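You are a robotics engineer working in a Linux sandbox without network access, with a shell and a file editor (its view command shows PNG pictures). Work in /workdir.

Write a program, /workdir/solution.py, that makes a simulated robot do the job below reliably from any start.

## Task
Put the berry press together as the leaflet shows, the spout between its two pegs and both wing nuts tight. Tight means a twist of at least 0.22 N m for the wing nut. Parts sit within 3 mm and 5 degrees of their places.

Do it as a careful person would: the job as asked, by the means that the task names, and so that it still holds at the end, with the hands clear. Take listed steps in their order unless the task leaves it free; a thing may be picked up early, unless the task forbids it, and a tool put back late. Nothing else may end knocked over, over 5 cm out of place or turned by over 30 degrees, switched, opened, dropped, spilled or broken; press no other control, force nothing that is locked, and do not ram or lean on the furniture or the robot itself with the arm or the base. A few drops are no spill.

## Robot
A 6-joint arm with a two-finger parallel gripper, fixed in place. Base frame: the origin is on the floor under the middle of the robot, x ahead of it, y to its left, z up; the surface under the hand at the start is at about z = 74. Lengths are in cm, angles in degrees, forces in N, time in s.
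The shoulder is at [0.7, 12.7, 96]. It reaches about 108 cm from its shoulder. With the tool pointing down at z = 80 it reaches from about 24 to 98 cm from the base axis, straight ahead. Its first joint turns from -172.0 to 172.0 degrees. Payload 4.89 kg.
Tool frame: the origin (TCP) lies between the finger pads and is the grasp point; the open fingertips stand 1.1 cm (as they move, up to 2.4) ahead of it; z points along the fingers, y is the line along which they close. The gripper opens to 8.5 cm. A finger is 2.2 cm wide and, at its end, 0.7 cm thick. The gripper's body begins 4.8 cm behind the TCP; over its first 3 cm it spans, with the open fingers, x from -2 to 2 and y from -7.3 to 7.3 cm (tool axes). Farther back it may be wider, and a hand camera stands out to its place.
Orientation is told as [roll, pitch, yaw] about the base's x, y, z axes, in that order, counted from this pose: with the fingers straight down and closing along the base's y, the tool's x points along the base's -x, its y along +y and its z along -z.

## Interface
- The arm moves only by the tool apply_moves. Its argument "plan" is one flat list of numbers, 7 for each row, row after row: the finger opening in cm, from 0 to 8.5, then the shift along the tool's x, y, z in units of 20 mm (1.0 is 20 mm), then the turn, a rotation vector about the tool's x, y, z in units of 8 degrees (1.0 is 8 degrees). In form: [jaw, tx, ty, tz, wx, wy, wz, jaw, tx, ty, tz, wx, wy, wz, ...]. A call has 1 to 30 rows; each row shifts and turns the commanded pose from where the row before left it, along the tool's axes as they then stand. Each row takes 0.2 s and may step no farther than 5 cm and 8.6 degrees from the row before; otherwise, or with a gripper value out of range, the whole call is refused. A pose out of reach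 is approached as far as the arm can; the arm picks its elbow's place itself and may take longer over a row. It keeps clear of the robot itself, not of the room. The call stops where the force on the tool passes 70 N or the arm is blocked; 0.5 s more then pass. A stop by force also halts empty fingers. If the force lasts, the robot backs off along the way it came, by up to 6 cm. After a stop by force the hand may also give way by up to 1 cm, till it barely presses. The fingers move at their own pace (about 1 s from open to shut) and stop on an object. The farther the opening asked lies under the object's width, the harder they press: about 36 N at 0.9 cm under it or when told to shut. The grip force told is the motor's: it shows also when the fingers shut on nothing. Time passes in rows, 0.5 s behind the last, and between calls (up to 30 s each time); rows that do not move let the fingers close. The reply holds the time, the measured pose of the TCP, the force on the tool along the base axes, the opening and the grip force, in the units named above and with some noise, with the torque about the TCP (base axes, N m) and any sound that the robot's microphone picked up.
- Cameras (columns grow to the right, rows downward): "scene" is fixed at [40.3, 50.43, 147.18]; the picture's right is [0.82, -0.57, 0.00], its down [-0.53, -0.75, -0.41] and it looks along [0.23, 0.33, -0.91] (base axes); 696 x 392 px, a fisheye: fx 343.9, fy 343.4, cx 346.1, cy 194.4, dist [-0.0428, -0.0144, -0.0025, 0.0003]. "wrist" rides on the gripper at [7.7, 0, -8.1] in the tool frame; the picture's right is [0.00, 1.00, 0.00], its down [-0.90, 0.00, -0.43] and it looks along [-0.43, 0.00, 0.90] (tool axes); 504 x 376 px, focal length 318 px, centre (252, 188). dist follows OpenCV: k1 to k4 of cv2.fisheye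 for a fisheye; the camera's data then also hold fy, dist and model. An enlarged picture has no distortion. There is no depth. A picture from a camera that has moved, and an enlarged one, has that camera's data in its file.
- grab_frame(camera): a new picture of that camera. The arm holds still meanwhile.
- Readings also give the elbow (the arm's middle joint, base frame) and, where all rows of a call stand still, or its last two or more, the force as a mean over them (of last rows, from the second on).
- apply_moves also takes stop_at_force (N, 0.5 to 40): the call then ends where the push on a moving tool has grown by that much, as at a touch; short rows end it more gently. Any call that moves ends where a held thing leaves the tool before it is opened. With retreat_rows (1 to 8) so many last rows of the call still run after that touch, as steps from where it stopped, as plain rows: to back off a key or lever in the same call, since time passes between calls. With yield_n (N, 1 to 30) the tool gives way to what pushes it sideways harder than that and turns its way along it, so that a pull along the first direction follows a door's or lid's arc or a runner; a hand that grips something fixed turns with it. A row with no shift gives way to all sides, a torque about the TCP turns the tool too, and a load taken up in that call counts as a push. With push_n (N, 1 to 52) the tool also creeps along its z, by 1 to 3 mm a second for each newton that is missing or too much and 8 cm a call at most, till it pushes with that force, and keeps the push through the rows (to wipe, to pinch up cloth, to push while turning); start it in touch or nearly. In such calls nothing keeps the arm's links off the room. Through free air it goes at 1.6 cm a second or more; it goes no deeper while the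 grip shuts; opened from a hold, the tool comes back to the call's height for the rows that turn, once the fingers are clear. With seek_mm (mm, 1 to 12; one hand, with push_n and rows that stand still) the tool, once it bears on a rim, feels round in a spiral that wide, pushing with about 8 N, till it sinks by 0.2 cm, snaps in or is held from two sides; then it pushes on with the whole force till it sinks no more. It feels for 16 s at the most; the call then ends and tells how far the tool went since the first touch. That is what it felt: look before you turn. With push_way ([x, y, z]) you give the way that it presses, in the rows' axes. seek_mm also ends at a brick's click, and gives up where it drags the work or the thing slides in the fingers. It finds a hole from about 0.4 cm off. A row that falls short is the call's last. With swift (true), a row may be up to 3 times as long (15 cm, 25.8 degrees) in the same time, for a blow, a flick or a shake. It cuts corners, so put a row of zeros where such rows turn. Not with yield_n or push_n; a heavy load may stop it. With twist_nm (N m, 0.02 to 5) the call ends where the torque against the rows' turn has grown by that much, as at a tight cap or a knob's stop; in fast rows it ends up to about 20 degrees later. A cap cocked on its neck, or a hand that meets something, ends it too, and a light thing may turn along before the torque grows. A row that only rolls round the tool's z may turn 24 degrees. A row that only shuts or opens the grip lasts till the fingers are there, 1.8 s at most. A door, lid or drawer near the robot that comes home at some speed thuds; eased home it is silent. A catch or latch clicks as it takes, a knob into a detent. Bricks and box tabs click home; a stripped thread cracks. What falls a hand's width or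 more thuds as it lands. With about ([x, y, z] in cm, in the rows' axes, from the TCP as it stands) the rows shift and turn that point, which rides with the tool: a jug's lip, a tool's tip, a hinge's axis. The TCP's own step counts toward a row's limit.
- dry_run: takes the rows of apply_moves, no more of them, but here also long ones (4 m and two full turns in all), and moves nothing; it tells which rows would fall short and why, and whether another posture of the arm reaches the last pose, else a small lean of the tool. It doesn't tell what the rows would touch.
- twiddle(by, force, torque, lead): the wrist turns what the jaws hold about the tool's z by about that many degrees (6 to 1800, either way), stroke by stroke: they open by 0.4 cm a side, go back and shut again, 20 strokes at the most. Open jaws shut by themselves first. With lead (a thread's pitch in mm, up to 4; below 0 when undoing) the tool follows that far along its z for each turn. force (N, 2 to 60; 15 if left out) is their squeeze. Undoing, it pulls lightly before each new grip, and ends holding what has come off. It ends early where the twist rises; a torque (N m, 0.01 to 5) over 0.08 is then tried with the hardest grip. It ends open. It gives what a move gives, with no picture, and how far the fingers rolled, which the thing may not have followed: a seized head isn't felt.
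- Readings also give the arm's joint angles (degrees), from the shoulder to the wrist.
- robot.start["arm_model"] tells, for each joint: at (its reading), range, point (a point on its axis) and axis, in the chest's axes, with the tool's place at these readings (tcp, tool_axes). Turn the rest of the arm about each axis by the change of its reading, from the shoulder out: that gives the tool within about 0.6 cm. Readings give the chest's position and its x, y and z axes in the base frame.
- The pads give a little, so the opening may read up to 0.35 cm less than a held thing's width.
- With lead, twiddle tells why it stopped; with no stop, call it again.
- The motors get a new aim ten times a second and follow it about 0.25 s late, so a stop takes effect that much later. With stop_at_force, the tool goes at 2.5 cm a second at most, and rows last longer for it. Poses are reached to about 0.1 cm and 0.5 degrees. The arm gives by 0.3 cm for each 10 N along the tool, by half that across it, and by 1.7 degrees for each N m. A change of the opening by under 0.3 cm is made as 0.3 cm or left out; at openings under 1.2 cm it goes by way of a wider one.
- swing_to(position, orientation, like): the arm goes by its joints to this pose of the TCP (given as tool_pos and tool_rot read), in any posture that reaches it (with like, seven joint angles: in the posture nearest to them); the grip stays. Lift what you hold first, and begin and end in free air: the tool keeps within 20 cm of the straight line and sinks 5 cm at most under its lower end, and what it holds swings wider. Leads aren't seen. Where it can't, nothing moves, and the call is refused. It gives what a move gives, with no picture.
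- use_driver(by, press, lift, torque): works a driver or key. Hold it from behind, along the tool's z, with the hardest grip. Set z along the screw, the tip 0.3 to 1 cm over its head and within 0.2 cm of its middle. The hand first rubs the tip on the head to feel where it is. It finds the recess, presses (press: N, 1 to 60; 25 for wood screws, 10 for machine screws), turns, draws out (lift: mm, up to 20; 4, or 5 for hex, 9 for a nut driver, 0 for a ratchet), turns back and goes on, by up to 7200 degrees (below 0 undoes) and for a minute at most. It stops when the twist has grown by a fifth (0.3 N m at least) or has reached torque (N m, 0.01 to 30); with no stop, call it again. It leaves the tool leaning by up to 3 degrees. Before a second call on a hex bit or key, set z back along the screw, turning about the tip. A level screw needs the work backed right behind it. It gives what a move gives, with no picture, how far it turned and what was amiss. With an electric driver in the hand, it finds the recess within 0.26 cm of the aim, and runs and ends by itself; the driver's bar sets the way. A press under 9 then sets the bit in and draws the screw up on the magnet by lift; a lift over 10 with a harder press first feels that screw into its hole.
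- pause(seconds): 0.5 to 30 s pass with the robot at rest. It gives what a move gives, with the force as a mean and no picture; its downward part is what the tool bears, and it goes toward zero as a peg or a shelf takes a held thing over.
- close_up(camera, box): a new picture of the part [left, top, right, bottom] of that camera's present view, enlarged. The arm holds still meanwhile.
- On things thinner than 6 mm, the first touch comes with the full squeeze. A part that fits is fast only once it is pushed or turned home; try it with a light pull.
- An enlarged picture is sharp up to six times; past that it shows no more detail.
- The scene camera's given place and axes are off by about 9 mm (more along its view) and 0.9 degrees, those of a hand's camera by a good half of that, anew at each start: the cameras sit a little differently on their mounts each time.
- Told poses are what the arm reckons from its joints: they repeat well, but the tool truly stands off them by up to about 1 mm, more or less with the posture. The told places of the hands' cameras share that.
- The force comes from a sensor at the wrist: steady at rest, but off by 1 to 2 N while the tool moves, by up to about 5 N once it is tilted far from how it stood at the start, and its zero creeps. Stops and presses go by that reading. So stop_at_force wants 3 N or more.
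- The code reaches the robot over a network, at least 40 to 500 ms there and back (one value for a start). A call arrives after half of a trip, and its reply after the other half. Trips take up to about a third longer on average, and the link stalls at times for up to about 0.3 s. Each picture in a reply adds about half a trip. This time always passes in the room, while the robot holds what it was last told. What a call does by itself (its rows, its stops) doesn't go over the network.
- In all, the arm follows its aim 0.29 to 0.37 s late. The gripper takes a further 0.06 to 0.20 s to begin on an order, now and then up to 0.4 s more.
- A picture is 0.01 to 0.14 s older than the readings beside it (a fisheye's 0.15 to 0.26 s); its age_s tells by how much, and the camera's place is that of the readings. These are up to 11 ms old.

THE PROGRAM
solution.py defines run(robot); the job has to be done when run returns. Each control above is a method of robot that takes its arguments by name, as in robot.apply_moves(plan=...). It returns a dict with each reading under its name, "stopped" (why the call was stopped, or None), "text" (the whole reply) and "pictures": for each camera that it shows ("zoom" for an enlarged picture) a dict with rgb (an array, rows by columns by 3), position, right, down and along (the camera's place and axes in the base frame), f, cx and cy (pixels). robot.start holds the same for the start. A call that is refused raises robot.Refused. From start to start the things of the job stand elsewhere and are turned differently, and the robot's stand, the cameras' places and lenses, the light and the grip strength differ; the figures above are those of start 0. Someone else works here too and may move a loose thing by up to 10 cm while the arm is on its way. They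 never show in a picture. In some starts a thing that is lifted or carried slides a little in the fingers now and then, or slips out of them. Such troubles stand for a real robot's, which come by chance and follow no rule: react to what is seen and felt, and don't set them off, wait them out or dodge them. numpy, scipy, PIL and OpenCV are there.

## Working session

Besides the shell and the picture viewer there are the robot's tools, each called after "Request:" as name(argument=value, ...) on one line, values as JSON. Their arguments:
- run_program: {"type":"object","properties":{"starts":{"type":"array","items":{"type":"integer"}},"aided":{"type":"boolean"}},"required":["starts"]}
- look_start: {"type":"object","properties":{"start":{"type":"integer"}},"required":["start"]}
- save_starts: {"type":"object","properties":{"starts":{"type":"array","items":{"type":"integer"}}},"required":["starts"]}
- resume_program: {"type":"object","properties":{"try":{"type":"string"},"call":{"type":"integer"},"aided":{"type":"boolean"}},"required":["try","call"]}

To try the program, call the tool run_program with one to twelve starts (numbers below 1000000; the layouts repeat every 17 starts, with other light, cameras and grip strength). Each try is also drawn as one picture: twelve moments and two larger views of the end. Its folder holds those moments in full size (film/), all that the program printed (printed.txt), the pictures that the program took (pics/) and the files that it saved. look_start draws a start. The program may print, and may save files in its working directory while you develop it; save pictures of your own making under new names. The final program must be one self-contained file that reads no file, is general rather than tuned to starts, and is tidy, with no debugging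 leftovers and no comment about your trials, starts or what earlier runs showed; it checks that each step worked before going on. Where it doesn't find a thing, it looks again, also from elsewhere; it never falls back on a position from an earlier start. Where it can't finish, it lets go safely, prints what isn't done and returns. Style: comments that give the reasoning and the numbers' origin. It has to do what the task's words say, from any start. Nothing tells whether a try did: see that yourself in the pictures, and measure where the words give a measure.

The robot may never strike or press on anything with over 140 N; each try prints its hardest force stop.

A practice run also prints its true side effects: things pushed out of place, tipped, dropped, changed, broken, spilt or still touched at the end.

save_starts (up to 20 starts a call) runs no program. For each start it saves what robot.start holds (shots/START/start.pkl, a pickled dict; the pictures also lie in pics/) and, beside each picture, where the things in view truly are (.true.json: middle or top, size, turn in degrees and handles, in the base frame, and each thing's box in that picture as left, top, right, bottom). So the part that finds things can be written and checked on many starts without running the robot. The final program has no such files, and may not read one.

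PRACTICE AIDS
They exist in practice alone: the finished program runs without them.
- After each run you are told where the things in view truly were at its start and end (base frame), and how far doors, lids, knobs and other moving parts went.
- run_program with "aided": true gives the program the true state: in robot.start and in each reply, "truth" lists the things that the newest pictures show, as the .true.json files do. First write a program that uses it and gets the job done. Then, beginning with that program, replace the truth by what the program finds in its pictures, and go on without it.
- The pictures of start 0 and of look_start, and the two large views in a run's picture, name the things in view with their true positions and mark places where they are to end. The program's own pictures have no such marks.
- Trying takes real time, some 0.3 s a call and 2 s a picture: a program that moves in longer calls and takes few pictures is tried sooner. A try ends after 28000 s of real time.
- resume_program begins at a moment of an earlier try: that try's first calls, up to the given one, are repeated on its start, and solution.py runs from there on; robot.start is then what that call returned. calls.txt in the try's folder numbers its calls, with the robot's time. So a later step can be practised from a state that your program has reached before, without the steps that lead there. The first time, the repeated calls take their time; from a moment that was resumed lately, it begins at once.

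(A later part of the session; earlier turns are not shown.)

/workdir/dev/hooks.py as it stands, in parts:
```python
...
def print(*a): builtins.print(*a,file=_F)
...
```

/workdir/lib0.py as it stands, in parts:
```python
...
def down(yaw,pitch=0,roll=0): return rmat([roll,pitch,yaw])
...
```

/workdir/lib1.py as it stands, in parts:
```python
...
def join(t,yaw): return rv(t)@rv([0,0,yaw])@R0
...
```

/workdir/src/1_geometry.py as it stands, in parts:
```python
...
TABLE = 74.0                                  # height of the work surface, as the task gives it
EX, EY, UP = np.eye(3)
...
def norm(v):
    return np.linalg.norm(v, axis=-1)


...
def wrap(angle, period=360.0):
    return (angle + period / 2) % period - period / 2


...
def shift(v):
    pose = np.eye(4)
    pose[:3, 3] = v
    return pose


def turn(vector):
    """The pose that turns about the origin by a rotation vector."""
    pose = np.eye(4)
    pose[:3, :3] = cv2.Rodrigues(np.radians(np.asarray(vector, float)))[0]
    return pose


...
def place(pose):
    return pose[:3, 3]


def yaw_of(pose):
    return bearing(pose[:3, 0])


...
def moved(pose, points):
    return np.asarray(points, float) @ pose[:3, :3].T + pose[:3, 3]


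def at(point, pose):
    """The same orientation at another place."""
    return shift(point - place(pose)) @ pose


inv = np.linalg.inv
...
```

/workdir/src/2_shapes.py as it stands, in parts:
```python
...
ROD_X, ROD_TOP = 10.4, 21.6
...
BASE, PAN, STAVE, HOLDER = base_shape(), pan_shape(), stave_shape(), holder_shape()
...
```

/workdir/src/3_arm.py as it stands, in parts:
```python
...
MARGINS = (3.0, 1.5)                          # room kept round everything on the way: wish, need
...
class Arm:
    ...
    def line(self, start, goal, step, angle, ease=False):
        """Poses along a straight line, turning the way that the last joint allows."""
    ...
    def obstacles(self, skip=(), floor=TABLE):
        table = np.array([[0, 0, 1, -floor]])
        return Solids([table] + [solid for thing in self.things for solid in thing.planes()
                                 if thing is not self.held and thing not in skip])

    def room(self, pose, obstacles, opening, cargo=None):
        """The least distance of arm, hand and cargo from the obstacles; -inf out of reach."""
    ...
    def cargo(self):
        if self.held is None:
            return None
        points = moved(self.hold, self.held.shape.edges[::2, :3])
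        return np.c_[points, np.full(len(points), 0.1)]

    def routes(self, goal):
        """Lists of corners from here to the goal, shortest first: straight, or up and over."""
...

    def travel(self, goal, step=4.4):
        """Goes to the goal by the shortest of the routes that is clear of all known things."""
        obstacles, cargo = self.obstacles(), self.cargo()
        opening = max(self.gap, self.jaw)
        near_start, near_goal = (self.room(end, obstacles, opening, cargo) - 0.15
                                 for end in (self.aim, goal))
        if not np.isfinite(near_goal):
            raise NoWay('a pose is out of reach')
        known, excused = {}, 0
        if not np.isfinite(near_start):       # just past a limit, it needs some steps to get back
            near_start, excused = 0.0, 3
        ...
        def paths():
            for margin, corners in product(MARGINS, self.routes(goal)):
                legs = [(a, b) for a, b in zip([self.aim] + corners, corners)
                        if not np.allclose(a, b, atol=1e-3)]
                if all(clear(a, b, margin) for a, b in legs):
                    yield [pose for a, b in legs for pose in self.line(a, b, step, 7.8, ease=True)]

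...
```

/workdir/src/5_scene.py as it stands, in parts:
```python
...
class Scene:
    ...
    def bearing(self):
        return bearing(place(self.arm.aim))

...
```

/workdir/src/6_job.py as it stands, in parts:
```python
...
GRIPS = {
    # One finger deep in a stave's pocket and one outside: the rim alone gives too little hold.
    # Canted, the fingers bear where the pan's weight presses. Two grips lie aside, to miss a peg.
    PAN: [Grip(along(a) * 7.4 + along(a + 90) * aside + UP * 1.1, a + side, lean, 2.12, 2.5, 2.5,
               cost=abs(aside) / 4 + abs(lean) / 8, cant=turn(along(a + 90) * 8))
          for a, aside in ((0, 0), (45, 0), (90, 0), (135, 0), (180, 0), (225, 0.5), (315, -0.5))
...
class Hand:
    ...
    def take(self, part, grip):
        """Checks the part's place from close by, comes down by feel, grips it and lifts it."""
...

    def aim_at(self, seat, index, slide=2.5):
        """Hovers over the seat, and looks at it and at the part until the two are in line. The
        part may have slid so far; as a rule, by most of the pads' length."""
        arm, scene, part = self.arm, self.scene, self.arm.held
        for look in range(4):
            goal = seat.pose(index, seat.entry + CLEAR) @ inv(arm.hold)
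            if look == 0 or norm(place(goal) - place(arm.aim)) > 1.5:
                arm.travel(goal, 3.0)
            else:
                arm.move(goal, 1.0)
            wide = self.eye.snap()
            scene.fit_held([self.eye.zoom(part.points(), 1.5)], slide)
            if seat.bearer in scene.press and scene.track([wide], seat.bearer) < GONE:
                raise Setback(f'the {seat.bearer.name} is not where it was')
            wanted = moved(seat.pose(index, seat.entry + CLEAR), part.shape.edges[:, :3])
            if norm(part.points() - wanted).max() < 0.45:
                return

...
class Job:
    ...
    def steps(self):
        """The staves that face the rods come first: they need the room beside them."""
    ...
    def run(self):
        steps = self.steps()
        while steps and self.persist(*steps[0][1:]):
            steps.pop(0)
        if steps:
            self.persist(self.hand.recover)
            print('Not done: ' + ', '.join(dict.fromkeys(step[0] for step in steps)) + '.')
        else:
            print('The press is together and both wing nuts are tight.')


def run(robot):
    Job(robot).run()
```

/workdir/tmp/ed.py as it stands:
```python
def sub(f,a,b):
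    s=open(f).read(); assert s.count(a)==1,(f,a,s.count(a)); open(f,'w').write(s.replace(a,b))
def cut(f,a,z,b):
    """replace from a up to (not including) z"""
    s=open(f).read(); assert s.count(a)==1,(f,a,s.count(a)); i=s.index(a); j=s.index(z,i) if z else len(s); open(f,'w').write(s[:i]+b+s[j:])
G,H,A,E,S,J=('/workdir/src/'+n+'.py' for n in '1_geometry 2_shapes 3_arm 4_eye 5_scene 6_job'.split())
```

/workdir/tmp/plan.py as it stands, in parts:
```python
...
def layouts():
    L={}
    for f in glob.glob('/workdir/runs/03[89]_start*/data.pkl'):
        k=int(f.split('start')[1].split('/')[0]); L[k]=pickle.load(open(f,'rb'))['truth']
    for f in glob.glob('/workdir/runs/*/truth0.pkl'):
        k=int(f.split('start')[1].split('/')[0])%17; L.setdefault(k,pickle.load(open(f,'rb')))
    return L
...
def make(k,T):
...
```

```bash
cd /workdir && cat tmp/plan.py; cat res.sh; cat dev/hooks.py
```

```text
# offline planning test with a kinematic fake robot and a perfect eye
import sys,time,glob,pickle,json,cv2,numpy as np
np.set_printoptions(suppress=True,precision=1,linewidth=170)
exec(''.join(open(f).read() for f in sorted(glob.glob('/workdir/src/[0-9]_*.py'))))
from scipy.spatial.transform import Rotation as Rot
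KINDS={'juice pan':PAN,'press stave':STAVE,'basket hoop':HOOP,'press ram':RAM,'press beam':BEAM,'wing nut':NUT,'berry press base':BASE,'stave holder':HOLDER,'leaflet':LEAFLET}
def pose_of(t):
    S=KINDS[t['name']]; P=flat(*t['centre'][:2],t['foot_top_z'][0],t['yaw'])
    if S is PAN: P=P@shift([0,1.8,0])
    if S is LEAFLET: P=P@shift([0,-9.65,0])
    return P
def layouts():
    L={}
    for f in glob.glob('/workdir/runs/03[89]_start*/data.pkl'):
        k=int(f.split('start')[1].split('/')[0]); L[k]=pickle.load(open(f,'rb'))['truth']
    for f in glob.glob('/workdir/runs/*/truth0.pkl'):
        k=int(f.split('start')[1].split('/')[0])%17; L.setdefault(k,pickle.load(open(f,'rb')))
    return L
class Fake:
    class Refused(Exception): pass
    def __init__(s,k):
        s.start=pickle.load(open(f'/workdir/shots/{k}/start.pkl','rb')); s.P=None; s.gap=8.5; s.t=0; s.calls=0
    def reading(s,stopped=None):
        r=Rot.from_matrix((s.P@DOWN)[:3,:3]).as_euler('xyz',degrees=True); sol=s.job.arm.linkage.solve(s.P)
        return {'tool_pos':list(place(s.P)),'tool_rot':list(r),'finger_gap':s.gap,'stopped':stopped,'text':'' if sol else 'out of reach','joint angles':[0]*6+[sol[0] if sol else 0],'ft_torque':[0,0,s.tq],'time_s':s.t,'ft_force':[0,0,0],'grasp_force':0}
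    tq=0
    def apply_moves(s,plan,**k):
        s.calls+=1
        for r in np.reshape(plan,(-1,7)):
            assert norm(r[1:4])*2<=5.0 and (norm(r[4:])*8<=8.6 or norm(r[4:6])<1e-6 and abs(r[6])*8<=24),r
            s.P=s.P@shift(r[1:4]*2)@turn(r[4:]*8); s.t+=.2
        g=s.job.hand.grip; s.gap=r[0] if r[0]>0 else (g.width if g else 2.16)
        return s.reading()
    def dry_run(s,plan): return {'text':''}
    def pause(s,seconds): return s.reading()
def make(k,T):
    r=Fake(k); job=Job(r); r.job=job; r.P=job.arm.pose; sc=job.scene
    sc.things[:]=[Thing(t['name'].split()[-1],KINDS[t['name']],pose_of(t)) for t in T]
    sc.base,sc.holder=sc.all_of(BASE)+sc.all_of(HOLDER); sc.press=[sc.base]; sc.stock=sc.all_of(STAVE); sc.seen=[sc.base]
    pl=[place(t.pose) for t in sc.things if t.shape is not STAVE]; sc.spots=[(a+b)/2 for a,b in combinations(pl,2)]+[place(t.pose) for t in sc.things if t.shape in (PAN,HOOP,RAM,BEAM)]
    sc.eye.snap=lambda:None; sc.eye.showing=lambda *a:1; sc.eye.zoom=lambda *a:None; sc.eye.best_fit=lambda v,g,st,*a:(carry(g,st[0]),1.0)[1]
    sc.locate=lambda th:sc.face(sc.group_of(th))
    job.arm.move(at(place(job.arm.aim)*[1,1,0]+UP*(TABLE+41),job.arm.aim))
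    def screw(nut,a,f=job.screw):
        f(nut,min(a,200)); nut.pose=at(place(job.seats[nut].pose()),nut.pose); return True
    job.screw=screw
    return job
if __name__=='__main__':
    L=layouts()
    for k in map(int,sys.argv[1:]) if sys.argv[1:] else sorted(L):
        t0=time.time(); job=make(k,L[k]); out=[]; tk=job.hand.take
        def take(part,g):
            if part.shape is not STAVE or g.cost>.8: out.append(f"{part.name}:{g.kind}/{g.cost:.1f}")
            return tk(part,g)
        job.hand.take=take; st=job.steps(); job.steps=lambda:st[1:]
        print(k,end=' '); job.run(); print('   ',*out,f'{job.arm.robot.t:.0f}s {time.time()-t0:.0f}cpu',flush=True)
#!/bin/bash
# ./res.sh RUN STEP [LASTSTEP] [extra.py]: builds a solution that resumes at that step; prints the call number
cd /workdir
python3 - "$@" <<'P'
import sys,pickle
run,k=sys.argv[1],int(sys.argv[2]); last=int(sys.argv[3]) if len(sys.argv)>3 else 99
raw=open(f'runs/{run}/state{k}.pkl','rb').read(); d=pickle.loads(raw)
open('dev/resume.py','w').write(f'''
DEV['first'],DEV['last']={k},{last}
_jrun=Job.run
def _resumed(s):
    open('in.pkl','wb').write({raw!r}); load_state(s,'in.pkl'); _jrun(s)
Job.run=_resumed
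''')
print('resume',run,'call',d['calls'])
P
./build.sh dev/hooks.py $4 dev/resume.py

# ======================= development hooks =======================
import pickle, traceback, time as _time
KINDS={'juice pan':PAN,'press stave':STAVE,'basket hoop':HOOP,'press ram':RAM,'press beam':BEAM,'wing nut':NUT,'berry press base':BASE,'stave holder':HOLDER,'leaflet':LEAFLET}
DEV=dict(views=[],fits=[],truth=[],calls=0,job=None)
import builtins
_F=open('dev.txt','w',buffering=1)
def print(*a): builtins.print(*a,file=_F)
def _log(*a):
    print(f"[{DEV['calls']} {DEV['job'].arm.reading['time_s']:.0f}s v{len(DEV['views'])-1}]",*a)
class _Robot:
    def __init__(s,r): s.r=r; s.start=r.start; s.Refused=r.Refused
    def __getattr__(s,n):
        f=getattr(s.r,n)
        def g(**k):
            DEV['calls']+=1; r=f(**k)
            if r.get('pictures') and 'truth' in r:
                DEV['truth']=r['truth']
                if DEV.get('step')==0:
                    T=DEV.setdefault('t0',[]); T+=[t for t in r['truth'] if not any(u['name']==t['name'] and norm(np.subtract(u['centre'],t['centre']))<1 for u in T)]; pickle.dump(T,open('truth0.pkl','wb'))
            if n=='dry_run' and 'fall short' in r['text']: _log('   DRY',r['text'][:200].replace('\n',' '))
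            if n!='dry_run':
                t=r['text']; known=('time_s','tool_','ft_','finger_gap','grasp_force','joint','elbow','chest')
                extra=[l for l in t.split('\n') if l and not l.startswith(known+('mean force',))]
                if n=='apply_moves' and extra: _log('   >',' | '.join(extra).replace("; the commanded pose now lies on the row's line, as far along as the tool got",'').replace('the force on the tool changed by as much as was asked','FORCE').replace('; the commanded pose is now the measured one','')[:230],r['tool_pos'],r['ft_force'],r['ft_torque'][2],r['finger_gap'])
            return r
        return g
_view_of=Eye.view_of
def view_of(s,reply,name):
    v=_view_of(s,reply,name); p=reply['pictures'][name]; v.no=len(DEV['views']); v.truth=reply.get('truth',[])
    DEV['views'].append(dict(pic=dict(p,rgb=cv2.imencode('.jpg',p['rgb'],[1,97])[1]),tool=v.tool,gap=s.arm.gap,truth=v.truth)); return v
Eye.view_of=view_of
def true_mid(th):
    c=np.vstack(th.shape.corners); m=(c.min(0)+c.max(0))/2
    if th.shape is PAN: m=np.array([0,-1.8,1.42])
    return moved(th.pose,m)
def versus(th,truth):
    T=[t for t in truth if KINDS.get(t['name']) is th.shape]
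    if not T: return ''
    m=true_mid(th); t=min(T,key=lambda t:norm(m-t['centre'])); per={HOOP:45,RAM:1e-3,PAN:360,BASE:360}.get(th.shape,180)
    e=m-t['centre']; return f"err({e[0]:.2f},{e[1]:.2f},{e[2]:.2f} w{wrap(yaw_of(th.pose)-t['yaw'],per):.1f} t{tilt_of(th.pose):.1f}/{t['tilt']})"
_best_fit=Eye.best_fit
def best_fit(s,views,group,starts,spread,frame=None):
    rec=dict(views=[v.no for v in views],group=[s.things.index(g) for g in group],things=[(t.name,[k for k,v in KINDS.items() if v is t.shape][0],t.pose) for t in s.things],starts=starts,spread=spread,frame=frame,mount=s.mount)
    b=group[0].pose; q=_best_fit(s,views,group,starts,spread,frame); rec['result']=[g.pose for g in group]; DEV['fits'].append(rec)
    d=inv(frame if frame is not None else shift(place(b))); d=d@group[0].pose@inv(b)@inv(d)
    _log(f"  fit{len(DEV['fits'])-1} {group[0].name}{'+' if len(group)>1 else ''} {q:.2f} by",np.round(place(d),2),np.round(rotvec(d),1),versus(group[0],views[-1].truth)); return q
Eye.best_fit=best_fit
def report(truth=None):
    job=DEV['job']; truth=truth or DEV['truth']; B=job.scene.base.pose; out=[]
    tb=[t for t in truth if t['name']=='berry press base']
    if tb: B=at(np.r_[tb[0]['centre'][:2],TABLE],B) if norm((place(B)-tb[0]['centre'])[:2])>.15 else B
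    for t in truth:
        p=moved(inv(B),t['centre']); S=KINDS.get(t['name']); w=t['yaw']-yaw_of(B)
        if abs(p[0])>12 or abs(p[1])>9 or S is BASE: continue
        if S is STAVE:
            a=round(bearing(p)/45)*45; e=p-along(a)*5.7; out.append(f"s{a%360}({e@along(a):.2f},{e@along(a+90):.2f},{p[2]-8.5:.1f} t{t['tilt']})")
        else:
            e=p-{PAN:[0,-1.8,4.02],HOOP:[0,0,13.15],RAM:[0,0,10.84],BEAM:[0,0,17.94],NUT:[np.sign(p[0])*10.4,0,20.26]}.get(S,0)
            out.append(f"{t['name'].split()[-1]}({e[0]:.2f},{e[1]:.2f},{e[2]:.2f} w{wrap(w,{HOOP:45,BEAM:180,PAN:360}.get(S,1e-3)):.0f} t{t['tilt']})")
    _log('TRUE',' '.join(sorted(out)))
def _wrap(cls,name,after=None):
    f=getattr(cls,name)
    def g(s,*a,**k):
        _log(name,*[getattr(x,'name',x) for x in a if isinstance(x,(Thing,int,float))]); r=f(s,*a,**k)
        if after: after(s,r,*a)
        return r
    g.__name__=name; setattr(cls,name,g)
def _chosen(s,r,part,seat,*a):
    g=part.pose@seat.pose; _log(f'  grip {seat.kind} cost {seat.cost:.1f} at',np.round(place(g),1))
_wrap(Hand,'take',_chosen); _wrap(Hand,'make_handy'); _wrap(Hand,'put'); _wrap(Hand,'park'); _wrap(Job,'press_down'); _wrap(Job,'spread'); _wrap(Job,'screw'); _wrap(Scene,'locate'); _wrap(Scene,'survey'); _wrap(Scene,'locate_fallen',lambda s,r,th:_log('  fallen?',r,np.round(place(th.pose),1),versus(th,DEV['truth']))); _wrap(Scene,'inspect',lambda *a:report()); _wrap(Scene,'calibrate',lambda s,r,*a:_log('  base',versus(s.base,DEV['truth']),np.round(place(s.eye.mount),2),np.round(rotvec(s.eye.mount),2)))
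def _lost(s,*a):
    r=s.arm.robot.grab_frame(camera='scene')['truth']+s.arm.robot.grab_frame(camera='wrist')['truth']
    _log('AROUND',sorted({(t['name'].split()[-1],*t['centre'],t['yaw'],t['tilt']) for t in r if t['tilt']>3 or norm((place(s.arm.pose)-t['centre'])[:2])<9 and t['name']!='berry press base'}))
_wrap(Hand,'recover',_lost)
_wrap(Hand,'aim_at',lambda s,*a:_log('  load',s.arm.reading['ft_force'],s.arm.reading['grasp_force'],s.arm.gap))
_init=Job.__init__
def init(s,robot): _init(s,robot); DEV['job']=s
Job.__init__=init
_run=run
def run(robot):
    t0=_time.process_time()
    try: _run(_Robot(robot))
    except Exception: print('CRASH',traceback.format_exc()[-900:]); builtins.print('CRASH',traceback.format_exc()[-120:])
    try:
        r=robot.grab_frame(camera='wrist'); T=r.get('truth',[]); r=robot.grab_frame(camera='scene'); T+=[t for t in r.get('truth',[]) if t not in T]
        if T: report(T)
    except Exception as e: print('no report',e)
    pickle.dump(dict(views=DEV['views'],fits=DEV['fits'],start={k:v for k,v in robot.start.items() if k!='pictures'}),open('log.pkl','wb')); print(f'cpu {_time.process_time()-t0:.0f}s')

def _state(job):
    sc,arm=job.scene,job.arm; ix=lambda L:[sc.things.index(t) for t in L]
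    return dict(things=[(t.name,[k for k,v in KINDS.items() if v is t.shape][0],t.pose) for t in sc.things],press=ix(sc.press),stock=ix(sc.stock),seen=ix(sc.seen),spots=sc.spots,seats=[(sc.things.index(p),sc.things.index(q.bearer),q.poses) for p,q in job.seats.items()],mount=job.scene.eye.mount,aim=arm.aim,jaw=arm.jaw,calls=DEV['calls'])
_persist=Job.persist
def persist(s,step,*a):
    if step.__name__!='recover':
        k=DEV['step']=DEV.get('step',-1)+1
        if not DEV.get('first',0)<=k<=DEV.get('last',99): return True
        _log('==== STEP',k,step.__name__,*a)
        if s.scene.things: pickle.dump(_state(s),open(f'state{k}.pkl','wb'))
    return _persist(s,step,*a)
Job.persist=persist
def load_state(job,path):
    d=pickle.load(open(path,'rb')); sc,arm=job.scene,job.arm
    sc.things[:]=[Thing(n,KINDS[k],p) for n,k,p in d['things']]; T=sc.things
    sc.press=[T[i] for i in d['press']]; sc.stock=[T[i] for i in d['stock']]; sc.seen=[T[i] for i in d['seen']]; sc.spots=d['spots']; job.seats={T[i]:Seat(T[j],P,0,0) for i,j,P in d['seats']}
    sc.base,sc.holder=sc.all_of(BASE)+sc.all_of(HOLDER); job.scene.eye.mount=d['mount']; arm.aim=d['aim']; arm.jaw=d['jaw']; DEV['calls']=d['calls']; job.scene.eye.snap()

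_miss=Seat.miss
_inplace=Job.in_place
def in_place(s,part,views):
    r=_inplace(s,part,views); _log('  placed?',part.name,r,np.round(s.seats[part].miss(part),2),round(tilt_of(part.pose),1)); return r
Job.in_place=in_place
_rest=Arm.rest
def rest(s):
    r=_rest(s); _log('  rest torque',r['ft_torque'][2],'roll',s.roll,'force',r['ft_force']); return r
Arm.rest=rest
_wrap(Job,'nut_height',lambda s,r,*a:_log('  nut height',round(r,2)))
_note=Arm.note
def note(s,reading):
    h=s.held
    try: _note(s,reading)
    except Setback: _log('SLIP',h.name,np.round(place(h.pose),1),'tool',reading['tool_pos']); raise
Arm.note=note
_gauge=Hand.gauge
def gauge(s,seat,hold):
    seen=(s.arm.hold-hold)[2,3]; _gauge(s,seat,hold); _log(f'  GAUGE seen {seen:.2f} felt {(s.arm.hold-hold)[2,3]:.2f}')
Hand.gauge=gauge
_release=Hand.release
def release(s):
    a=s.arm; _log(f'  SHORT {a.held.name} {(a.pose@a.hold-a.held.pose)[2,3]:.2f}'); _release(s)
Hand.release=release
_showing=Eye.showing
def showing(s,views,th):
    r=_showing(s,views,th); _log(f'  COLOUR {th.name} {len(views)} {r:.2f}'); return r
Eye.showing=showing
_wrap(Job,'push_pan_back',lambda s,r,*a:_log('  PUSHED' if r else '  pan ok',np.round(place(inv(s.scene.base.pose)@s.one(PAN).pose),2)))
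```

```bash
cd /workdir/tmp && cat > ch.py <<'E'
from plan import *
from multiprocessing import Pool
import io,contextlib
L=layouts()
def one(k):
    t0=time.process_time(); job=make(k,L[k]); r=job.arm.robot; H={}
    am=r.apply_moves
    def am2(plan,**kw):
        h=job.arm.held; P=r.P
        if h is not None:
            for row in np.reshape(plan,(-1,7)):
                P=P@shift(row[1:4]*2)@turn(row[4:]*8); H.setdefault(h.name,[]).append(moved(P@job.arm.hold,np.vstack(h.shape.corners))[:,2].min()-TABLE)
        return am(plan,**kw)
    r.apply_moves=am2; st=job.steps(); job.steps=lambda:st[1:]
    with contextlib.redirect_stdout(io.StringIO()) as o: job.run()
    return k,' '.join(f'{n} {max(v):.0f}/{np.mean(v):.0f}/{len(v)*.2:.0f}s' for n,v in H.items()),o.getvalue().strip().replace('The press is together and both wing nuts are tight.','ok')[:200],f'{time.process_time()-t0:.0f}cpu'
if __name__=='__main__':
    with Pool(2) as P:
        for r in P.imap(one,list(map(int,sys.argv[1:])) or sorted(L)): print(*r,flush=True)
E
OMP_NUM_THREADS=1 python3 ch.py; cd ..; grep -h SLIP runs/*/dev.txt | awk '{print $5,$0}' | sort | cut -d' ' -f6- | sed 's/tool.*//' | awk '{printf "%s; ", $0}' | tr -s ' ' | cut -c1-4000
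```

```text
0 pan 25/13/11s stave 26/13/102s hoop 25/19/17s ram 19/13/17s beam 25/19/14s nut 25/20/28s ok 10cpu
1 pan 25/13/11s stave 26/13/102s hoop 25/17/12s ram 19/13/18s beam 25/18/14s nut 25/19/26s ok 10cpu
2 pan 25/14/12s stave 26/13/101s hoop 25/17/12s ram 19/14/21s beam 25/19/13s nut 28/21/28s ok 10cpu
3 pan 25/14/12s stave 26/13/103s hoop 25/19/15s ram 25/15/18s beam 25/19/15s nut 28/20/26s ok 10cpu
4 pan 25/14/11s stave 26/13/101s hoop 25/18/14s ram 22/14/18s beam 25/19/14s nut 25/19/25s ok 11cpu
5 pan 25/14/11s stave 26/13/103s hoop 25/18/14s ram 19/12/17s beam 25/19/13s nut 25/19/23s ok 11cpu
6 pan 25/13/11s stave 26/13/102s hoop 22/17/15s ram 19/14/22s beam 25/19/13s nut 28/20/24s ok 10cpu
7 pan 25/13/11s stave 26/13/103s hoop 25/18/15s ram 19/14/20s beam 25/19/13s nut 28/20/26s ok 11cpu
8 pan 25/14/11s stave 26/13/102s hoop 25/17/11s ram 19/13/18s beam 25/19/13s nut 28/20/26s ok 10cpu
9 pan 25/9/18s stave 26/12/102s hoop 25/17/12s ram 19/13/18s beam 25/19/13s nut 25/19/23s ok 13cpu
10 pan 25/14/11s stave 26/12/99s hoop 25/17/12s ram 19/13/17s beam 25/18/12s nut 25/20/27s ok 11cpu
11 pan 28/18/17s stave 26/13/104s hoop 25/18/13s ram 25/15/18s beam 25/19/13s nut 25/19/25s ok 10cpu
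12 pan 25/14/11s stave 26/13/102s hoop 25/17/12s ram 19/13/18s beam 25/19/13s nut 25/19/25s ok 10cpu
13 pan 25/14/11s stave 26/12/104s hoop 25/19/15s ram 22/14/19s beam 28/20/14s nut 28/20/27s ok 11cpu
14 pan 25/14/11s stave 26/12/102s hoop 25/18/13s ram 25/15/18s beam 28/20/14s nut 28/21/29s ok 10cpu
15 pan 25/14/11s stave 26/12/102s hoop 25/16/11s ram 25/15/18s beam 25/19/13s nut 28/20/25s ok 10cpu
16 pan 25/13/11s stave 26/12/102s hoop 25/16/11s ram 25/15/18s beam 25/18/14s nut 28/21/28s ok 11cpu
beam [ 67.7 -51.4 74. ] ; beam [66.2 11.3 74. ] ; beam [74.4 16.3 74. ] ; beam [95.1 10.9 74. ] ; beam [74. 8.6 79.3] ; beam [ 63.2 -48.1 74.1] ; hoop [46.7 61. 74. ] ; hoop [ 84.4 -13.3 74. ] ; hoop [83.2 -8.1 74. ] ; hoop [44. 57.3 74. ] ; pan [69.2 36.1 74. ] ; pan [69.2 36. 74. ] ; pan [62.3 43.1 74. ] ; pan [78.4 22.7 74.1] ; pan [69.1 35.7 74. ] ; pan [87.9 8.1 74. ] ; pan [69.1 21.2 74.1] ; pan [88.9 34.9 74. ] ; pan [95.6 28.5 74. ] ; pan [88. 34.5 74. ] ; pan [94.9 28.4 74. ] ; pan [88. 34.5 74. ] ; pan [60.8 23.3 77.4] ; pan [90.2 35.3 74. ] ; pan [60.8 23.6 77.4] ; pan [73.4 19.7 74.1] ; pan [66. 29.7 77.9] ; pan [66. 29.6 77.8] ; pan [62.4 29.2 74. ] ; ram [42.1 83.9 78. ] ; ram [91.3 33.1 78.3] ; ram [90.6 33.2 78. ] ; ram [46.8 7.1 74. ] ; ram [90. 15.7 77.1] ; ram [34.1 83.5 74. ] ; ram [38.7 93.3 83.2] ; ram [46.9 88. 83.2] ; ram [47.4 89. 83.2] ; ram [47.5 88.9 83.3] ; ram [46.7 88.2 83.2] ; ram [41.9 77.1 76.1] ; ram [46.7 87.7 83.3] ; ram [47.1 88.1 83.4] ; ram [47.1 88.1 83.3] ; stave [ 57.9 -21.6 74. ] ; stave [43.6 55.6 74. ] ; stave [34. 49.1 74. ] ; stave [59.9 48.4 74. ] ; stave [58.9 45.4 74.8] ; stave [43.6 55.8 74. ] ; stave [43.5 55.7 74. ] ; stave [48.8 52.4 74. ] ; stave [31.8 37. 74. ] ; stave [24.3 45.3 74. ] ; stave [60.1 48.5 74. ] ; stave [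 58.4 -11.6 74. ] ; stave [33.7 48.7 74. ] ; stave [49.6 38.1 74. ] ; stave [44.3 54.8 74. ] ; stave [21.8 47.4 74. ] ; stave [41. 48.9 74. ] ; stave [21.8 47.5 74. ] ; stave [58.8 45.5 74.8] ; wing nut [ 43.9 -54.4 74. ] ; wing nut [90.7 5.1 74. ] ; wing nut [89. 30.6 74. ] ; wing nut [78.8 -0.8 74. ] ; wing nut [ 76.2 -17.9 74. ] ; wing nut [ 92.9 -15.9 74. ] ; wing nut [76. 22.8 74.3] ; wing nut [67.9 1.6 75. ] ; wing nut [101.5 4.7 74. ] ; wing nut [91.7 12.7 74.4] ; 
```

```bash
cd /workdir && grep -A2 "SLIP pan" runs/*/dev.txt | grep -E "SLIP|AROUND" | sed 's/runs\///; s/\/dev.txt//' | tr -s ' ' | cut -c1-170; grep -A4 "SLIP pan" runs/*/dev.txt | grep AROUND | sed 's/runs\///; s/\/dev.txt//' | cut -c1-150; cat src/1_geometry.py | sed -n 1,114p
```

```text
057_start10:[72 130s v20] SLIP pan [87.9 8.1 74. ] tool [80.24, 6.79, 81.44]
067_start11:[80 147s v20] SLIP pan [66. 29.6 77.8] tool [73.15, 32.46, 107.36]
067_start3:[77 124s v20] SLIP pan [88. 34.5 74. ] tool [81.24, 30.76, 88.22]
067_start5:[78 136s v20] SLIP pan [60.8 23.6 77.4] tool [64.88, 30.35, 104.5]
067_start7:[209 413s v60] SLIP pan [78.4 22.7 74.1] tool [83.51, 28.44, 82.77]
068_start11:[80 145s v20] SLIP pan [66. 29.7 77.9] tool [73.19, 32.56, 107.44]
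068_start3:[76 122s v20] SLIP pan [88. 34.5 74. ] tool [81.22, 30.73, 88.2]
068_start5:[77 134s v20] SLIP pan [60.8 23.3 77.4] tool [64.88, 30.07, 104.55]
068_start7:[78 150s v20] SLIP pan [73.4 19.7 74.1] tool [78.49, 25.49, 82.7]
072_start31:[76 146s v20] SLIP pan [94.9 28.4 74. ] tool [94.49, 20.66, 87.71]
072_start31:[119 244s v30] SLIP pan [69.2 36.1 74. ] tool [68.55, 28.32, 99.4]
072_start31:[293 650s v75] SLIP pan [69.1 35.7 74. ] tool [74.47, 41.32, 102.53]
079_start48:[75 142s v20] SLIP pan [95.6 28.5 74. ] tool [95.2, 20.77, 85.66]
079_start48:[121 251s v30] SLIP pan [69.2 36. 74. ] tool [68.49, 28.27, 84.13]
081_start105:[75 128s v20] SLIP pan [88.9 34.9 74. ] tool [82.05, 31.13, 85.36]
081_start108:[83 150s v22] SLIP pan [62.4 29.2 74. ] tool [62.06, 21.35, 86.6]
083_start122:[77 142s v20] SLIP pan [90.2 35.3 74. ] tool [83.37, 31.58, 81.08]
083_start122:[124 253s v30] SLIP pan [62.3 43.1 74. ] tool [54.52, 42.59, 88.18]
091_start192:[75 128s v20] SLIP pan [69.1 21.2 74.1] tool [74.51, 26.69, 81.46]
057_start10-[74 130s v20] AROUND [('pan', 86.5, 6.7, 75.4, -38.0, 0)]
067_start11-[82 147s v20] AROUND [('pan', 63.4, 31.0, 79.0, -94.0, 7)]
067_start3-[79 124s v20] AROUND [('pan', 86.9, 32.6, 75.4, -18.0, 0)]
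067_start5-[80 136s v20] AROUND []
067_start7-[211 413s v60] AROUND [('pan', 77.8, 21.5, 75.4, -41.0, 0)]
068_start11-[82 145s v20] AROUND [('pan', 63.7, 30.9, 79.0, -95.0, 7)]
068_start3-[78 122s v20] AROUND [('pan', 87.1, 32.5, 75.4, -19.0, 0)]
068_start5-[79 134s v20] AROUND []
068_start7-[80 150s v20] AROUND []
072_start31-[78 146s v20] AROUND [('pan', 95.2, 27.0, 75.4, -40.0, 0)]
072_start31-[121 244s v30] AROUND [('pan', 63.1, 18.9, 77.5, -19.0, 12)]
072_start31-[295 650s v75] AROUND [('pan', 73.1, 37.0, 79.3, -30.0, 7)]
079_start48-[77 142s v20] AROUND [('pan', 95.4, 27.6, 75.4, -37.0, 0)]
079_start48-[123 251s v30] AROUND [('pan', 67.9, 34.8, 78.0, -44.0, 0)]
081_start105-[77 128s v20] AROUND [('pan', 88.8, 33.1, 75.4, -24.0, 0)]
081_start108-[86 152s v22] AROUND [('pan', 60.8, 27.6, 78.0, -44.0, 0)]
083_start122-[80 144s v20] AROUND [('pan', 89.3, 33.5, 75.4, -20.0, 0)]
083_start122-[126 253s v30] AROUND [('pan', 58.0, 41.6, 79.3, -47.0, 7)]
091_start192-[77 128s v20] AROUND []
"""Puts the berry press together: pan, eight staves, hoop, ram, beam and two wing nuts.

Lengths are in cm, angles in degrees, and poses are 4 x 4 matrices in the robot's base frame.
Everything is found with the wrist camera: first roughly by colour, then to a few tenths of a
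millimetre by fitting the edges of the parts' known shapes to the pictures.
"""
from collections import namedtuple
from contextlib import suppress
from itertools import combinations, islice, product

import cv2
import numpy as np
from scipy.ndimage import gaussian_filter1d, maximum_filter1d
from scipy.spatial.transform import Rotation

TABLE = 74.0                                  # height of the work surface, as the task gives it
EX, EY, UP = np.eye(3)


class Setback(Exception):
    """A step went wrong in a way that another attempt may mend."""


class NoWay(Setback):
    """A move was not begun, since the arm has no clear way."""


# ---------------------------------------------------------------------------------------------
# Poses
# ---------------------------------------------------------------------------------------------

def norm(v):
    return np.linalg.norm(v, axis=-1)


def unit(v):
    return v / np.maximum(norm(v), 1e-9)[..., None]


def wrap(angle, period=360.0):
    return (angle + period / 2) % period - period / 2


def along(angle):
    """The level unit vector at that bearing."""
    return np.array([np.cos(np.radians(angle)), np.sin(np.radians(angle)), 0.0])


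def bearing(v):
    return np.degrees(np.arctan2(v[1], v[0]))


def shift(v):
    pose = np.eye(4)
    pose[:3, 3] = v
    return pose


def turn(vector):
    """The pose that turns about the origin by a rotation vector."""
    pose = np.eye(4)
    pose[:3, :3] = cv2.Rodrigues(np.radians(np.asarray(vector, float)))[0]
    return pose


def rotvec(pose):
    """The rotation vector of a pose; exact for small turns too."""
    r = pose[:3, :3]
    axis = np.array([r[2, 1] - r[1, 2], r[0, 2] - r[2, 0], r[1, 0] - r[0, 1]]) / 2
    if norm(axis) < 1e-6 and np.trace(r) < 0:
        return np.degrees(cv2.Rodrigues(r)[0].ravel())
    return unit(axis) * np.degrees(np.arctan2(norm(axis), (np.trace(r) - 1) / 2))


def flat(x, y, z, yaw=0.0):
    return shift([x, y, z]) @ turn(UP * yaw)


def place(pose):
    return pose[:3, 3]


def yaw_of(pose):
    return bearing(pose[:3, 0])


def tilt_of(pose):
    return np.degrees(np.arccos(np.clip(pose[2, 2], -1, 1)))


def lean_of(axis):
    """The rotation vector that tips the vertical into this direction."""
    side = np.cross(UP, axis)
    return unit(side) * np.degrees(np.arctan2(norm(side), axis[2]))


def moved(pose, points):
    return np.asarray(points, float) @ pose[:3, :3].T + pose[:3, 3]


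def at(point, pose):
    """The same orientation at another place."""
    return shift(point - place(pose)) @ pose


inv = np.linalg.inv
DOWN = np.diag([-1.0, 1.0, -1.0, 1.0])        # the tool at zero roll, pitch and yaw


def tool_pose(x, y, z, yaw=0.0, lean=0.0):
    """Fingers down, closing across the yaw; a positive lean points them ahead along the yaw."""
    return flat(x, y, z, yaw) @ DOWN @ turn(-EY * lean)
```

```bash
cd /workdir && cat runs/0[5-9]*/dev.txt runs/0[5-9]*/printed.txt 2>/dev/null | grep -h "^Setback" | sort | uniq -c | sort -rn | head -30; grep -l -E "(base|press) is not where" runs/*/dev.txt runs/*/printed.txt; for r in 057 059 072 079 081 083 091; do grep -h SLIP runs/${r}_*/dev.txt | grep -v "SLIP pan" | sed 's/.*SLIP//' | tr -s ' ' | tr '\n' ';'; done
```

```text
     36 Setback: there is no way to hold the stave.
     26 Setback: the stave is not to be found.
     25 Setback: the pan slipped out of the fingers.
     20 Setback: the stave slipped out of the fingers.
     19 Setback: the wing nut is not to be found.
     16 Setback: there is no way to hold the ram.
     16 Setback: the wing nut slipped out of the fingers.
     16 Setback: laid down.
     15 Setback: there is no clear way for the arm.
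     14 Setback: the hoop does not hang in the fingers as it should.
     12 Setback: the ram is not to be found.
     11 Setback: the camera finds no place to see the stave from.
     10 Setback: the pan is not to be found.
      9 Setback: there is no way to hold the pan.
      9 Setback: there is no room for the hand.
      8 Setback: the ram turned in the fingers.
      8 Setback: the ram slipped out of the fingers.
      8 Setback: the beam slipped out of the fingers.
      7 Setback: the base is not to be found.
      5 Setback: the hoop slipped out of the fingers.
      4 Setback: the stave does not go in.
      4 Setback: the hoop does not settle on the staves.
      4 Setback: the fingers missed the wing nut.
      4 Setback: the fingers met something over the pan.
      4 Setback: the fingers met something over the hoop.
      4 Setback: a stave is 0.35 cm and 0 degrees off.
      3 Setback: the wing nut is not where it was.
      3 Setback: the stave does not come in line with its place.
      3 Setback: the ram is not where it was.
      3 Setback: the beam is not where it was.
runs/055_start11/dev.txt
runs/072_start31/dev.txt
runs/071_start33/printed.txt
 ram [42.1 83.9 78. ] tool [41.97, 83.74, 103.97]; wing nut [90.7 5.1 74. ] tool [90.7, 5.05, 80.75]; wing nut [ 92.9 -15.9 74. ] tool [92.86, -15.83, 80.72]; beam [95.1 10.9 74. ] tool [92.25, 7.76, 91.39]; wing nut [101.5 4.7 74. ] tool [100.88, 5.15, 101.76]; ram [46.8 7.1 74. ] tool [46.83, 7.06, 103.94]; stave [43.6 55.6 74. ] tool [43.64, 55.63, 89.97]; stave [44.3 54.8 74. ] tool [44.38, 54.76, 89.99]; stave [41. 48.9 74. ] tool [41.05, 48.89, 89.68]; beam [ 63.2 -48.1 74.1] tool [67.17, -48.26, 87.91]; wing nut [ 43.9 -54.4 74. ] tool [43.93, -54.44, 80.81]; stave [48.8 52.4 74. ] tool [48.85, 52.42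, 89.94]; beam [66.2 11.3 74. ] tool [62.67, 9.46, 101.74]; wing nut [78.8 -0.8 74. ] tool [78.82, -0.78, 80.81]; wing nut [76. 22.8 74.3] tool [76.15, 23.3, 104.99]; beam [74.4 16.3 74. ] tool [70.38, 16.23, 101.75]; stave [24.3 45.3 74. ] tool [24.26, 45.35, 89.94]; hoop [46.7 61. 74. ] tool [50.35, 65.73, 81.69]; beam [ 67.7 -51.4 74. ] tool [71.65, -51.5, 80.16]; stave [31.8 37. 74. ] tool [31.84, 37.01, 89.82]; wing nut [ 76.2 -17.9 74. ] tool [76.15, -17.86, 92.82]; ram [34.1 83.5 74. ] tool [34.02, 83.27, 104.61]; stave [ 57.9 -21.6 74. ] tool [57.9, -21.37, 89.06]; stave [ 58.4 -11.6 74. ] tool [58.32, -11.63, 90.02]; hoop [ 84.4 -13.3 74. ] tool [83.83, -7.31, 93.87]; hoop [83.2 -8.1 74. ] tool [86.51, -13.14, 93.81]; wing nut [89. 30.6 74. ] tool [89.02, 30.63, 80.76];
```

```bash
cd /workdir && grep -h -A3 "put$\|aim_at" runs/08[13]_*/dev.txt runs/091_*/dev.txt | grep "fit.* pan " | awk 'NR%9==0' | head -0; for f in runs/083_*/dev.txt runs/091_*/dev.txt; do awk '/STEP 1 /,/STEP 2 /' $f | grep -A1 aim_at | grep " pan " | head -1 | sed 's/.*fit//' | tr -s ' '; done; cd tmp && python3 - <<'E'
from ed import *
sub(G,"from itertools import combinations, islice, product","from itertools import chain, combinations, islice, product")
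sub(A,'''    def travel(self, goal, step=4.4):
        """Goes to the goal by the shortest of the routes that is clear of all known things."""
''','''    def travel(self, goal, step=4.4, preferred=()):
        """Goes to the goal, clear of all known things: by the first of the preferred routes that
        will do, or else by the shortest one."""
''')
sub(A,'''            for margin, corners in product(MARGINS, self.routes(goal)):
''','''            for margin, corners in chain(product(MARGINS[1:], preferred),
                                         product(MARGINS, self.routes(goal))):
''')
sub(J,'''    def aim_at(self, seat, index, slide=2.5):
''','''    def low_routes(self, goal):
        """Routes that take the pan round a rod and in between the two: if it fell from over their
        tops, it could land upside down. They run 2 cm over the goal, in case it sags."""
        arm, base = self.arm, self.scene.base.pose
        over = shift(UP * 2) @ goal
        start = at(np.r_[place(arm.aim)[:2], over[2, 3]], arm.aim)
        yield [start, over, goal]
        side = np.sign(place(inv(base) @ arm.held.pose)[0])
        for out, aside in product((-13, 13, -17), (0, 10, 16, 22)):
            gate = shift(base[:3, 1] * out) @ over
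            for turned in arm.line(start, gate, 1e3, 45) + [start]:
                beside = place(gate @ arm.hold) + base[:3, 0] * aside * side
                yield [start, at(beside, turned @ arm.hold) @ inv(arm.hold), gate, over, goal]

    def aim_at(self, seat, index, slide=2.5):
''')
sub(J,'''            if look == 0 or norm(place(goal) - place(arm.aim)) > 1.5:
                arm.travel(goal, 3.0)
''','''            distance = norm(place(goal) - place(arm.aim))
            if part.shape is PAN and seat.bearer is scene.base and distance > ROD_X:
                arm.travel(goal, 3.0, self.low_routes(goal))
            elif look == 0 or distance > 1.5:
                arm.travel(goal, 3.0)
''')
s=open('ch.py').read()
s=s.replace("job.steps=lambda:st[1:]","job.steps=lambda:st[1:2]; tk=job.hand.take; G=[]\n    def take(p,g): G.append((round(bearing(place(g.pose))),g.kind,np.round(place(inv(job.scene.base.pose)@p.pose)[:2]),round(wrap(yaw_of(p.pose)-yaw_of(job.scene.base.pose))))); return tk(p,g)\n    job.hand.take=take").replace("return k,","return k,G,")
open('ch2.py','w').write(s)
E
OMP_NUM_THREADS=1 python3 ch2.py
```

```text
10 pan 0.91 by [ 0.08 0.2 -0.03] [-0.3 0.1 0.2] err(0.03,0.06,0.08 w0.3 t0.0/0)
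10 pan 0.86 by [-0.01 0.21 0.04] [-0. 0. 0.2] err(-0.04,-0.01,0.09 w0.3 t0.1/0)
10 pan 0.90 by [0.04 0.2 0.02] [-0.2 -0.2 0.1] err(-0.00,0.03,0.12 w0.2 t0.2/0)
10 pan 0.88 by [0. 0.07 0.01] [0. 0.1 0.1] err(-0.16,0.00,0.05 w-0.1 t0.2/0)
10 pan 0.88 by [-0.01 -0.23 0.02] [ 0.1 0.1 -0.2] err(-0.04,-0.09,0.07 w-0.4 t0.1/0)
10 pan 0.87 by [0. 0.21 0.06] [-0.2 -0. 0. ] err(0.04,0.00,0.01 w0.1 t0.2/0)
10 pan 0.92 by [ 0.03 -0.26 0.02] [ 0.4 0.1 -0.3] err(-0.07,-0.07,0.04 w0.5 t0.4/0)
10 pan 0.85 by [-0. 0.24 0. ] [-0.3 -0.1 -0.1] err(0.06,-0.02,0.10 w-0.5 t0.5/1)
88 pan 0.89 by [-0.01 0.25 -0. ] [-0.1 -0.4 -0.4] err(0.03,-0.01,0.06 w-0.3 t0.1/0)
10 pan 0.86 by [-0. 0.23 -0.01] [0. 0.2 0.2] err(-0.02,-0.05,-0.01 w-0.2 t0.2/0)
10 pan 0.90 by [0.01 0.2 0.01] [-0.1 0.1 0.2] err(0.05,0.02,0.01 w0.3 t0.2/0)
10 pan 0.90 by [ 0. -0.16 0.02] [ 0. -0. -0.2] err(0.05,-0.04,0.06 w0.5 t0.1/0)
10 pan 0.82 by [-0.02 -0.24 0. ] [ 0. 0. -0.2] err(-0.05,-0.06,-0.01 w-0.3 t0.2/1)
10 pan 0.92 by [-0.01 0.27 -0.03] [-0.2 -0.1 -0.4] err(-0.03,-0.05,0.05 w-0.2 t0.2/0)
10 pan 0.92 by [ 0.01 0.26 -0.02] [0.1 0.2 0.2] err(-0.04,-0.05,0.06 w0.3 t0.4/0)
10 pan 0.89 by [ 0. -0.23 -0.01] [-0. 0.1 -0.2] err(-0.05,-0.03,0.04 w-0.2 t0.3/0)
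10 pan 0.88 by [0.01 0.22 0.09] [-0.2 -0. 0.2] err(-0.04,-0.04,0.08 w0.2 t0.4/0)
10 pan 0.88 by [-0.01 0.22 0.03] [-0.3 0.2 -0.3] err(-0.02,0.01,-0.00 w-0.1 t0.4/0)
49 pan 0.87 by [ 0. -0.2 -0.07] [ 0.1 -0.1 -0. ] err(0.03,0.05,0.03 w-0.1 t0.1/0)
10 pan 0.88 by [0. 0.22 0.06] [-0. -0.2 0.1] err(-0.05,-0.00,0.11 w-0.2 t0.1/0)
10 pan 0.89 by [ 0.01 -0.29 -0.01] [ 0.6 0.1 -0.3] err(-0.08,-0.09,0.01 w0.3 t0.6/1)
0 [(90, (2.12, 18, 0), array([24., -2.]), 2)] pan 25/13/11s ok 1cpu
1 [(-49, (2.12, 40, 0), array([23., -2.]), -1)] pan 25/13/11s ok 1cpu
2 [(90, (2.12, 18, 0), array([24.,  3.]), -4)] pan 25/14/12s ok 1cpu
3 [(-131, (2.12, 14, 0), array([25., 14.]), 25)] pan 25/14/12s ok 1cpu
4 [(-49, (2.12, 40, 0), array([23., -5.]), -2)] pan 25/14/11s ok 1cpu
5 [(90, (2.12, 18, 0), array([25., -1.]), 0)] pan 25/14/11s ok 1cpu
6 [(-49, (2.12, 40, 0), array([25., -4.]), 0)] pan 25/13/11s ok 2cpu
7 [(90, (2.12, 18, 0), array([25.,  2.]), 4)] pan 25/13/11s ok 1cpu
8 [(-49, (2.12, 40, 0), array([23.,  3.]), -1)] pan 25/14/11s ok 1cpu
9 [(0, (2.12, 9, 0), array([31.,  9.]), -94), (-49, (2.12, 40, 0), array([25.,  1.]), -34)] pan 25/9/18s ok 2cpu
10 [(-49, (2.12, 40, 0), array([28.,  3.]), 7)] pan 25/14/11s ok 1cpu
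11 [(90, (2.12, 18, 0), array([25.,  4.]), -180)] pan 28/18/17s ok 1cpu
12 [(-49, (2.12, 40, 0), array([25., 16.]), -3)] pan 25/14/11s ok 1cpu
13 [(-49, (2.12, 40, 0), array([24.,  1.]), -4)] pan 25/14/11s ok 1cpu
14 [(-50, (2.12, 40, 8), array([25., 14.]), 2)] pan 8/7/13s ok 1cpu
15 [(90, (2.12, 18, 0), array([24.,  5.]), 0)] pan 25/14/11s ok 1cpu
16 [(-49, (2.12, 40, 0), array([23., -4.]), -2)] pan 25/13/11s ok 1cpu
```

```bash
cd /workdir/tmp && grep -n -A22 "^def base_shape" ../src/2_shapes.py; cat > ch3.py <<'E'
from plan import *
L=layouts()
np.set_printoptions(precision=2)
for k in (0,1,9):
    job=make(k,L[k]); arm=job.arm; pan=job.one(PAN); B=job.scene.base.pose; arm.held=pan; ob=arm.obstacles()
    for g in GRIPS[PAN]:
        if g.kind[2]: continue
        arm.hold=inv(g.pose); c=arm.cargo()
        R=lambda ys,c:min(arm.room(B@shift([0,y,8.4])@g.pose,ob,2.1,c) for y in ys)
        print(k,round(bearing(place(g.pose))),g.kind,'goal %.2f front %.2f/%.2f back %.2f/%.2f'%(R([0],c),R(np.arange(-13,0,.5),c),R(np.arange(-13,0,.5),None),R(np.arange(0,13,.5),c),R(np.arange(0,13,.5),None)))
E
OMP_NUM_THREADS=1 python3 ch3.py
```

```text
78:def base_shape():
79-    shape = Shape()
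80-    shape.box([0, 0, PLATE_TOP / 2], [12.5, 9.5, PLATE_TOP / 2], 0.3)
81-    shape.edges = shape.edges[shape.edges[:, 2] > 0]     # its shadow blurs the plate's foot
82-    for x in (ROD_X, -ROD_X):
83-        shape.solid(polygon(8, 0.46, x), PLATE_TOP, ROD_TOP)
84-        shape.rod(x, 0, 4, 15.5, 0.5)
85-        shape.rod(x, 0, 16.5, ROD_TOP - 0.2, 0.5, spacing=0.6)
86-        shape.circle(x, 0, 3.43, 1.1, crease=True, count=14)
87-        shape.circle(x, 0, ROD_TOP, 0.4, crease=True, count=10)
88-    for x, y in PEGS:
89-        shape.solid(polygon(6, 0.36, x, y), PLATE_TOP, 4.1)
90-        shape.rod(x, y, PLATE_TOP, 3.7, 0.4, spacing=0.3)
91-    return shape
92-
93-
94-def pan_shape():
95-    """The spout points along -y; the pockets lie between the two octagons."""
96-    shape = Shape()
97-    shape.solid(polygon(24, 8.1), 0, 2.2)
98-    shape.solid(rectangle(1.2, 1.9, 0, -10), 0, 1.35)
99-    shape.circle(0, 0, 2.85, 8.22, crease=True, count=72)
100-    shape.circle(0, 0, 2.85, 7.85, out=-1, crease=True, count=72)
0 0 (2.12, 9, 0) goal -3.56 front -3.56/-3.56 back -3.56/-3.56
0 0 (2.12, -9, 0) goal -3.56 front -3.56/-3.56 back -3.56/-3.56
0 45 (2.12, 14, 0) goal -0.79 front -1.52/-1.52 back -0.79/-0.79
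0 45 (2.12, -4, 0) goal 0.86 front -1.52/-1.52 back 0.86/0.86
0 90 (2.12, 18, 0) goal 1.62 front -0.55/-0.55 back -1.32/-1.32
0 90 (2.12, 0, 0) goal 1.62 front -0.55/-0.55 back -1.32/-1.32
0 135 (2.12, 22, 0) goal 0.86 front -1.52/-1.52 back 0.86/0.86
0 135 (2.12, 4, 0) goal -0.79 front -1.52/-1.52 back -0.79/-0.79
0 180 (2.12, 27, 0) goal -3.56 front -3.56/-3.56 back -inf/-inf
0 180 (2.12, 9, 0) goal -3.56 front -3.56/-3.56 back -3.56/-3.56
0 -131 (2.12, 32, 0) goal -0.67 front -0.35/-0.35 back -1.38/-1.38
0 -131 (2.12, 14, 0) goal 1.22 front 1.62/1.72 back -1.16/-1.16
0 -49 (2.12, 40, 0) goal 1.22 front 1.62/1.72 back -1.16/-1.16
0 -49 (2.12, 22, 0) goal -0.67 front -inf/-inf back -1.38/-1.38
1 0 (2.12, 9, 0) goal -3.56 front -3.56/-3.56 back -3.56/-3.56
1 0 (2.12, -9, 0) goal -3.56 front -3.56/-3.56 back -3.56/-3.56
1 45 (2.12, 14, 0) goal -0.79 front -1.52/-1.52 back -0.79/-0.79
1 45 (2.12, -4, 0) goal 0.86 front -1.52/-1.52 back 0.86/0.86
1 90 (2.12, 18, 0) goal 1.62 front -0.55/-0.55 back 1.62/5.20
1 90 (2.12, 0, 0) goal 1.62 front -0.55/-0.55 back 1.62/5.20
1 135 (2.12, 22, 0) goal 0.86 front -inf/-inf back 0.86/0.86
1 135 (2.12, 4, 0) goal -0.79 front -1.52/-1.52 back -0.79/-0.79
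1 180 (2.12, 27, 0) goal -3.56 front -3.56/-3.56 back -3.56/-3.56
1 180 (2.12, 9, 0) goal -3.56 front -3.56/-3.56 back -3.56/-3.56
1 -131 (2.12, 32, 0) goal -0.67 front -0.35/-0.35 back -1.38/-1.38
1 -131 (2.12, 14, 0) goal 1.22 front 1.62/1.72 back -1.16/-1.16
1 -49 (2.12, 40, 0) goal 1.22 front 1.62/1.72 back -1.16/-1.16
1 -49 (2.12, 22, 0) goal -inf front -inf/-inf back -inf/-inf
9 0 (2.12, 9, 0) goal -3.56 front -3.56/-3.56 back -3.56/-3.56
9 0 (2.12, -9, 0) goal -3.56 front -3.56/-3.56 back -3.56/-3.56
9 45 (2.12, 14, 0) goal -0.79 front -1.52/-1.52 back -inf/-inf
9 45 (2.12, -4, 0) goal 0.86 front -1.52/-1.52 back -inf/-inf
9 90 (2.12, 18, 0) goal 1.62 front -0.55/-0.55 back -inf/-inf
9 90 (2.12, 0, 0) goal 1.62 front -0.55/-0.55 back -inf/-inf
9 135 (2.12, 22, 0) goal 0.86 front -1.52/-1.52 back -inf/-inf
9 135 (2.12, 4, 0) goal -0.79 front -1.52/-1.52 back -inf/-inf
9 180 (2.12, 27, 0) goal -3.56 front -3.56/-3.56 back -3.56/-3.56
9 180 (2.12, 9, 0) goal -3.56 front -3.56/-3.56 back -3.56/-3.56
9 -131 (2.12, 32, 0) goal -0.67 front -0.35/-0.35 back -1.38/-1.38
9 -131 (2.12, 14, 0) goal 1.22 front 1.62/1.72 back -1.16/-1.16
9 -49 (2.12, 40, 0) goal 1.22 front 1.62/1.72 back -1.16/-1.16
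9 -49 (2.12, 22, 0) goal -inf front -inf/-inf back -inf/-inf
```

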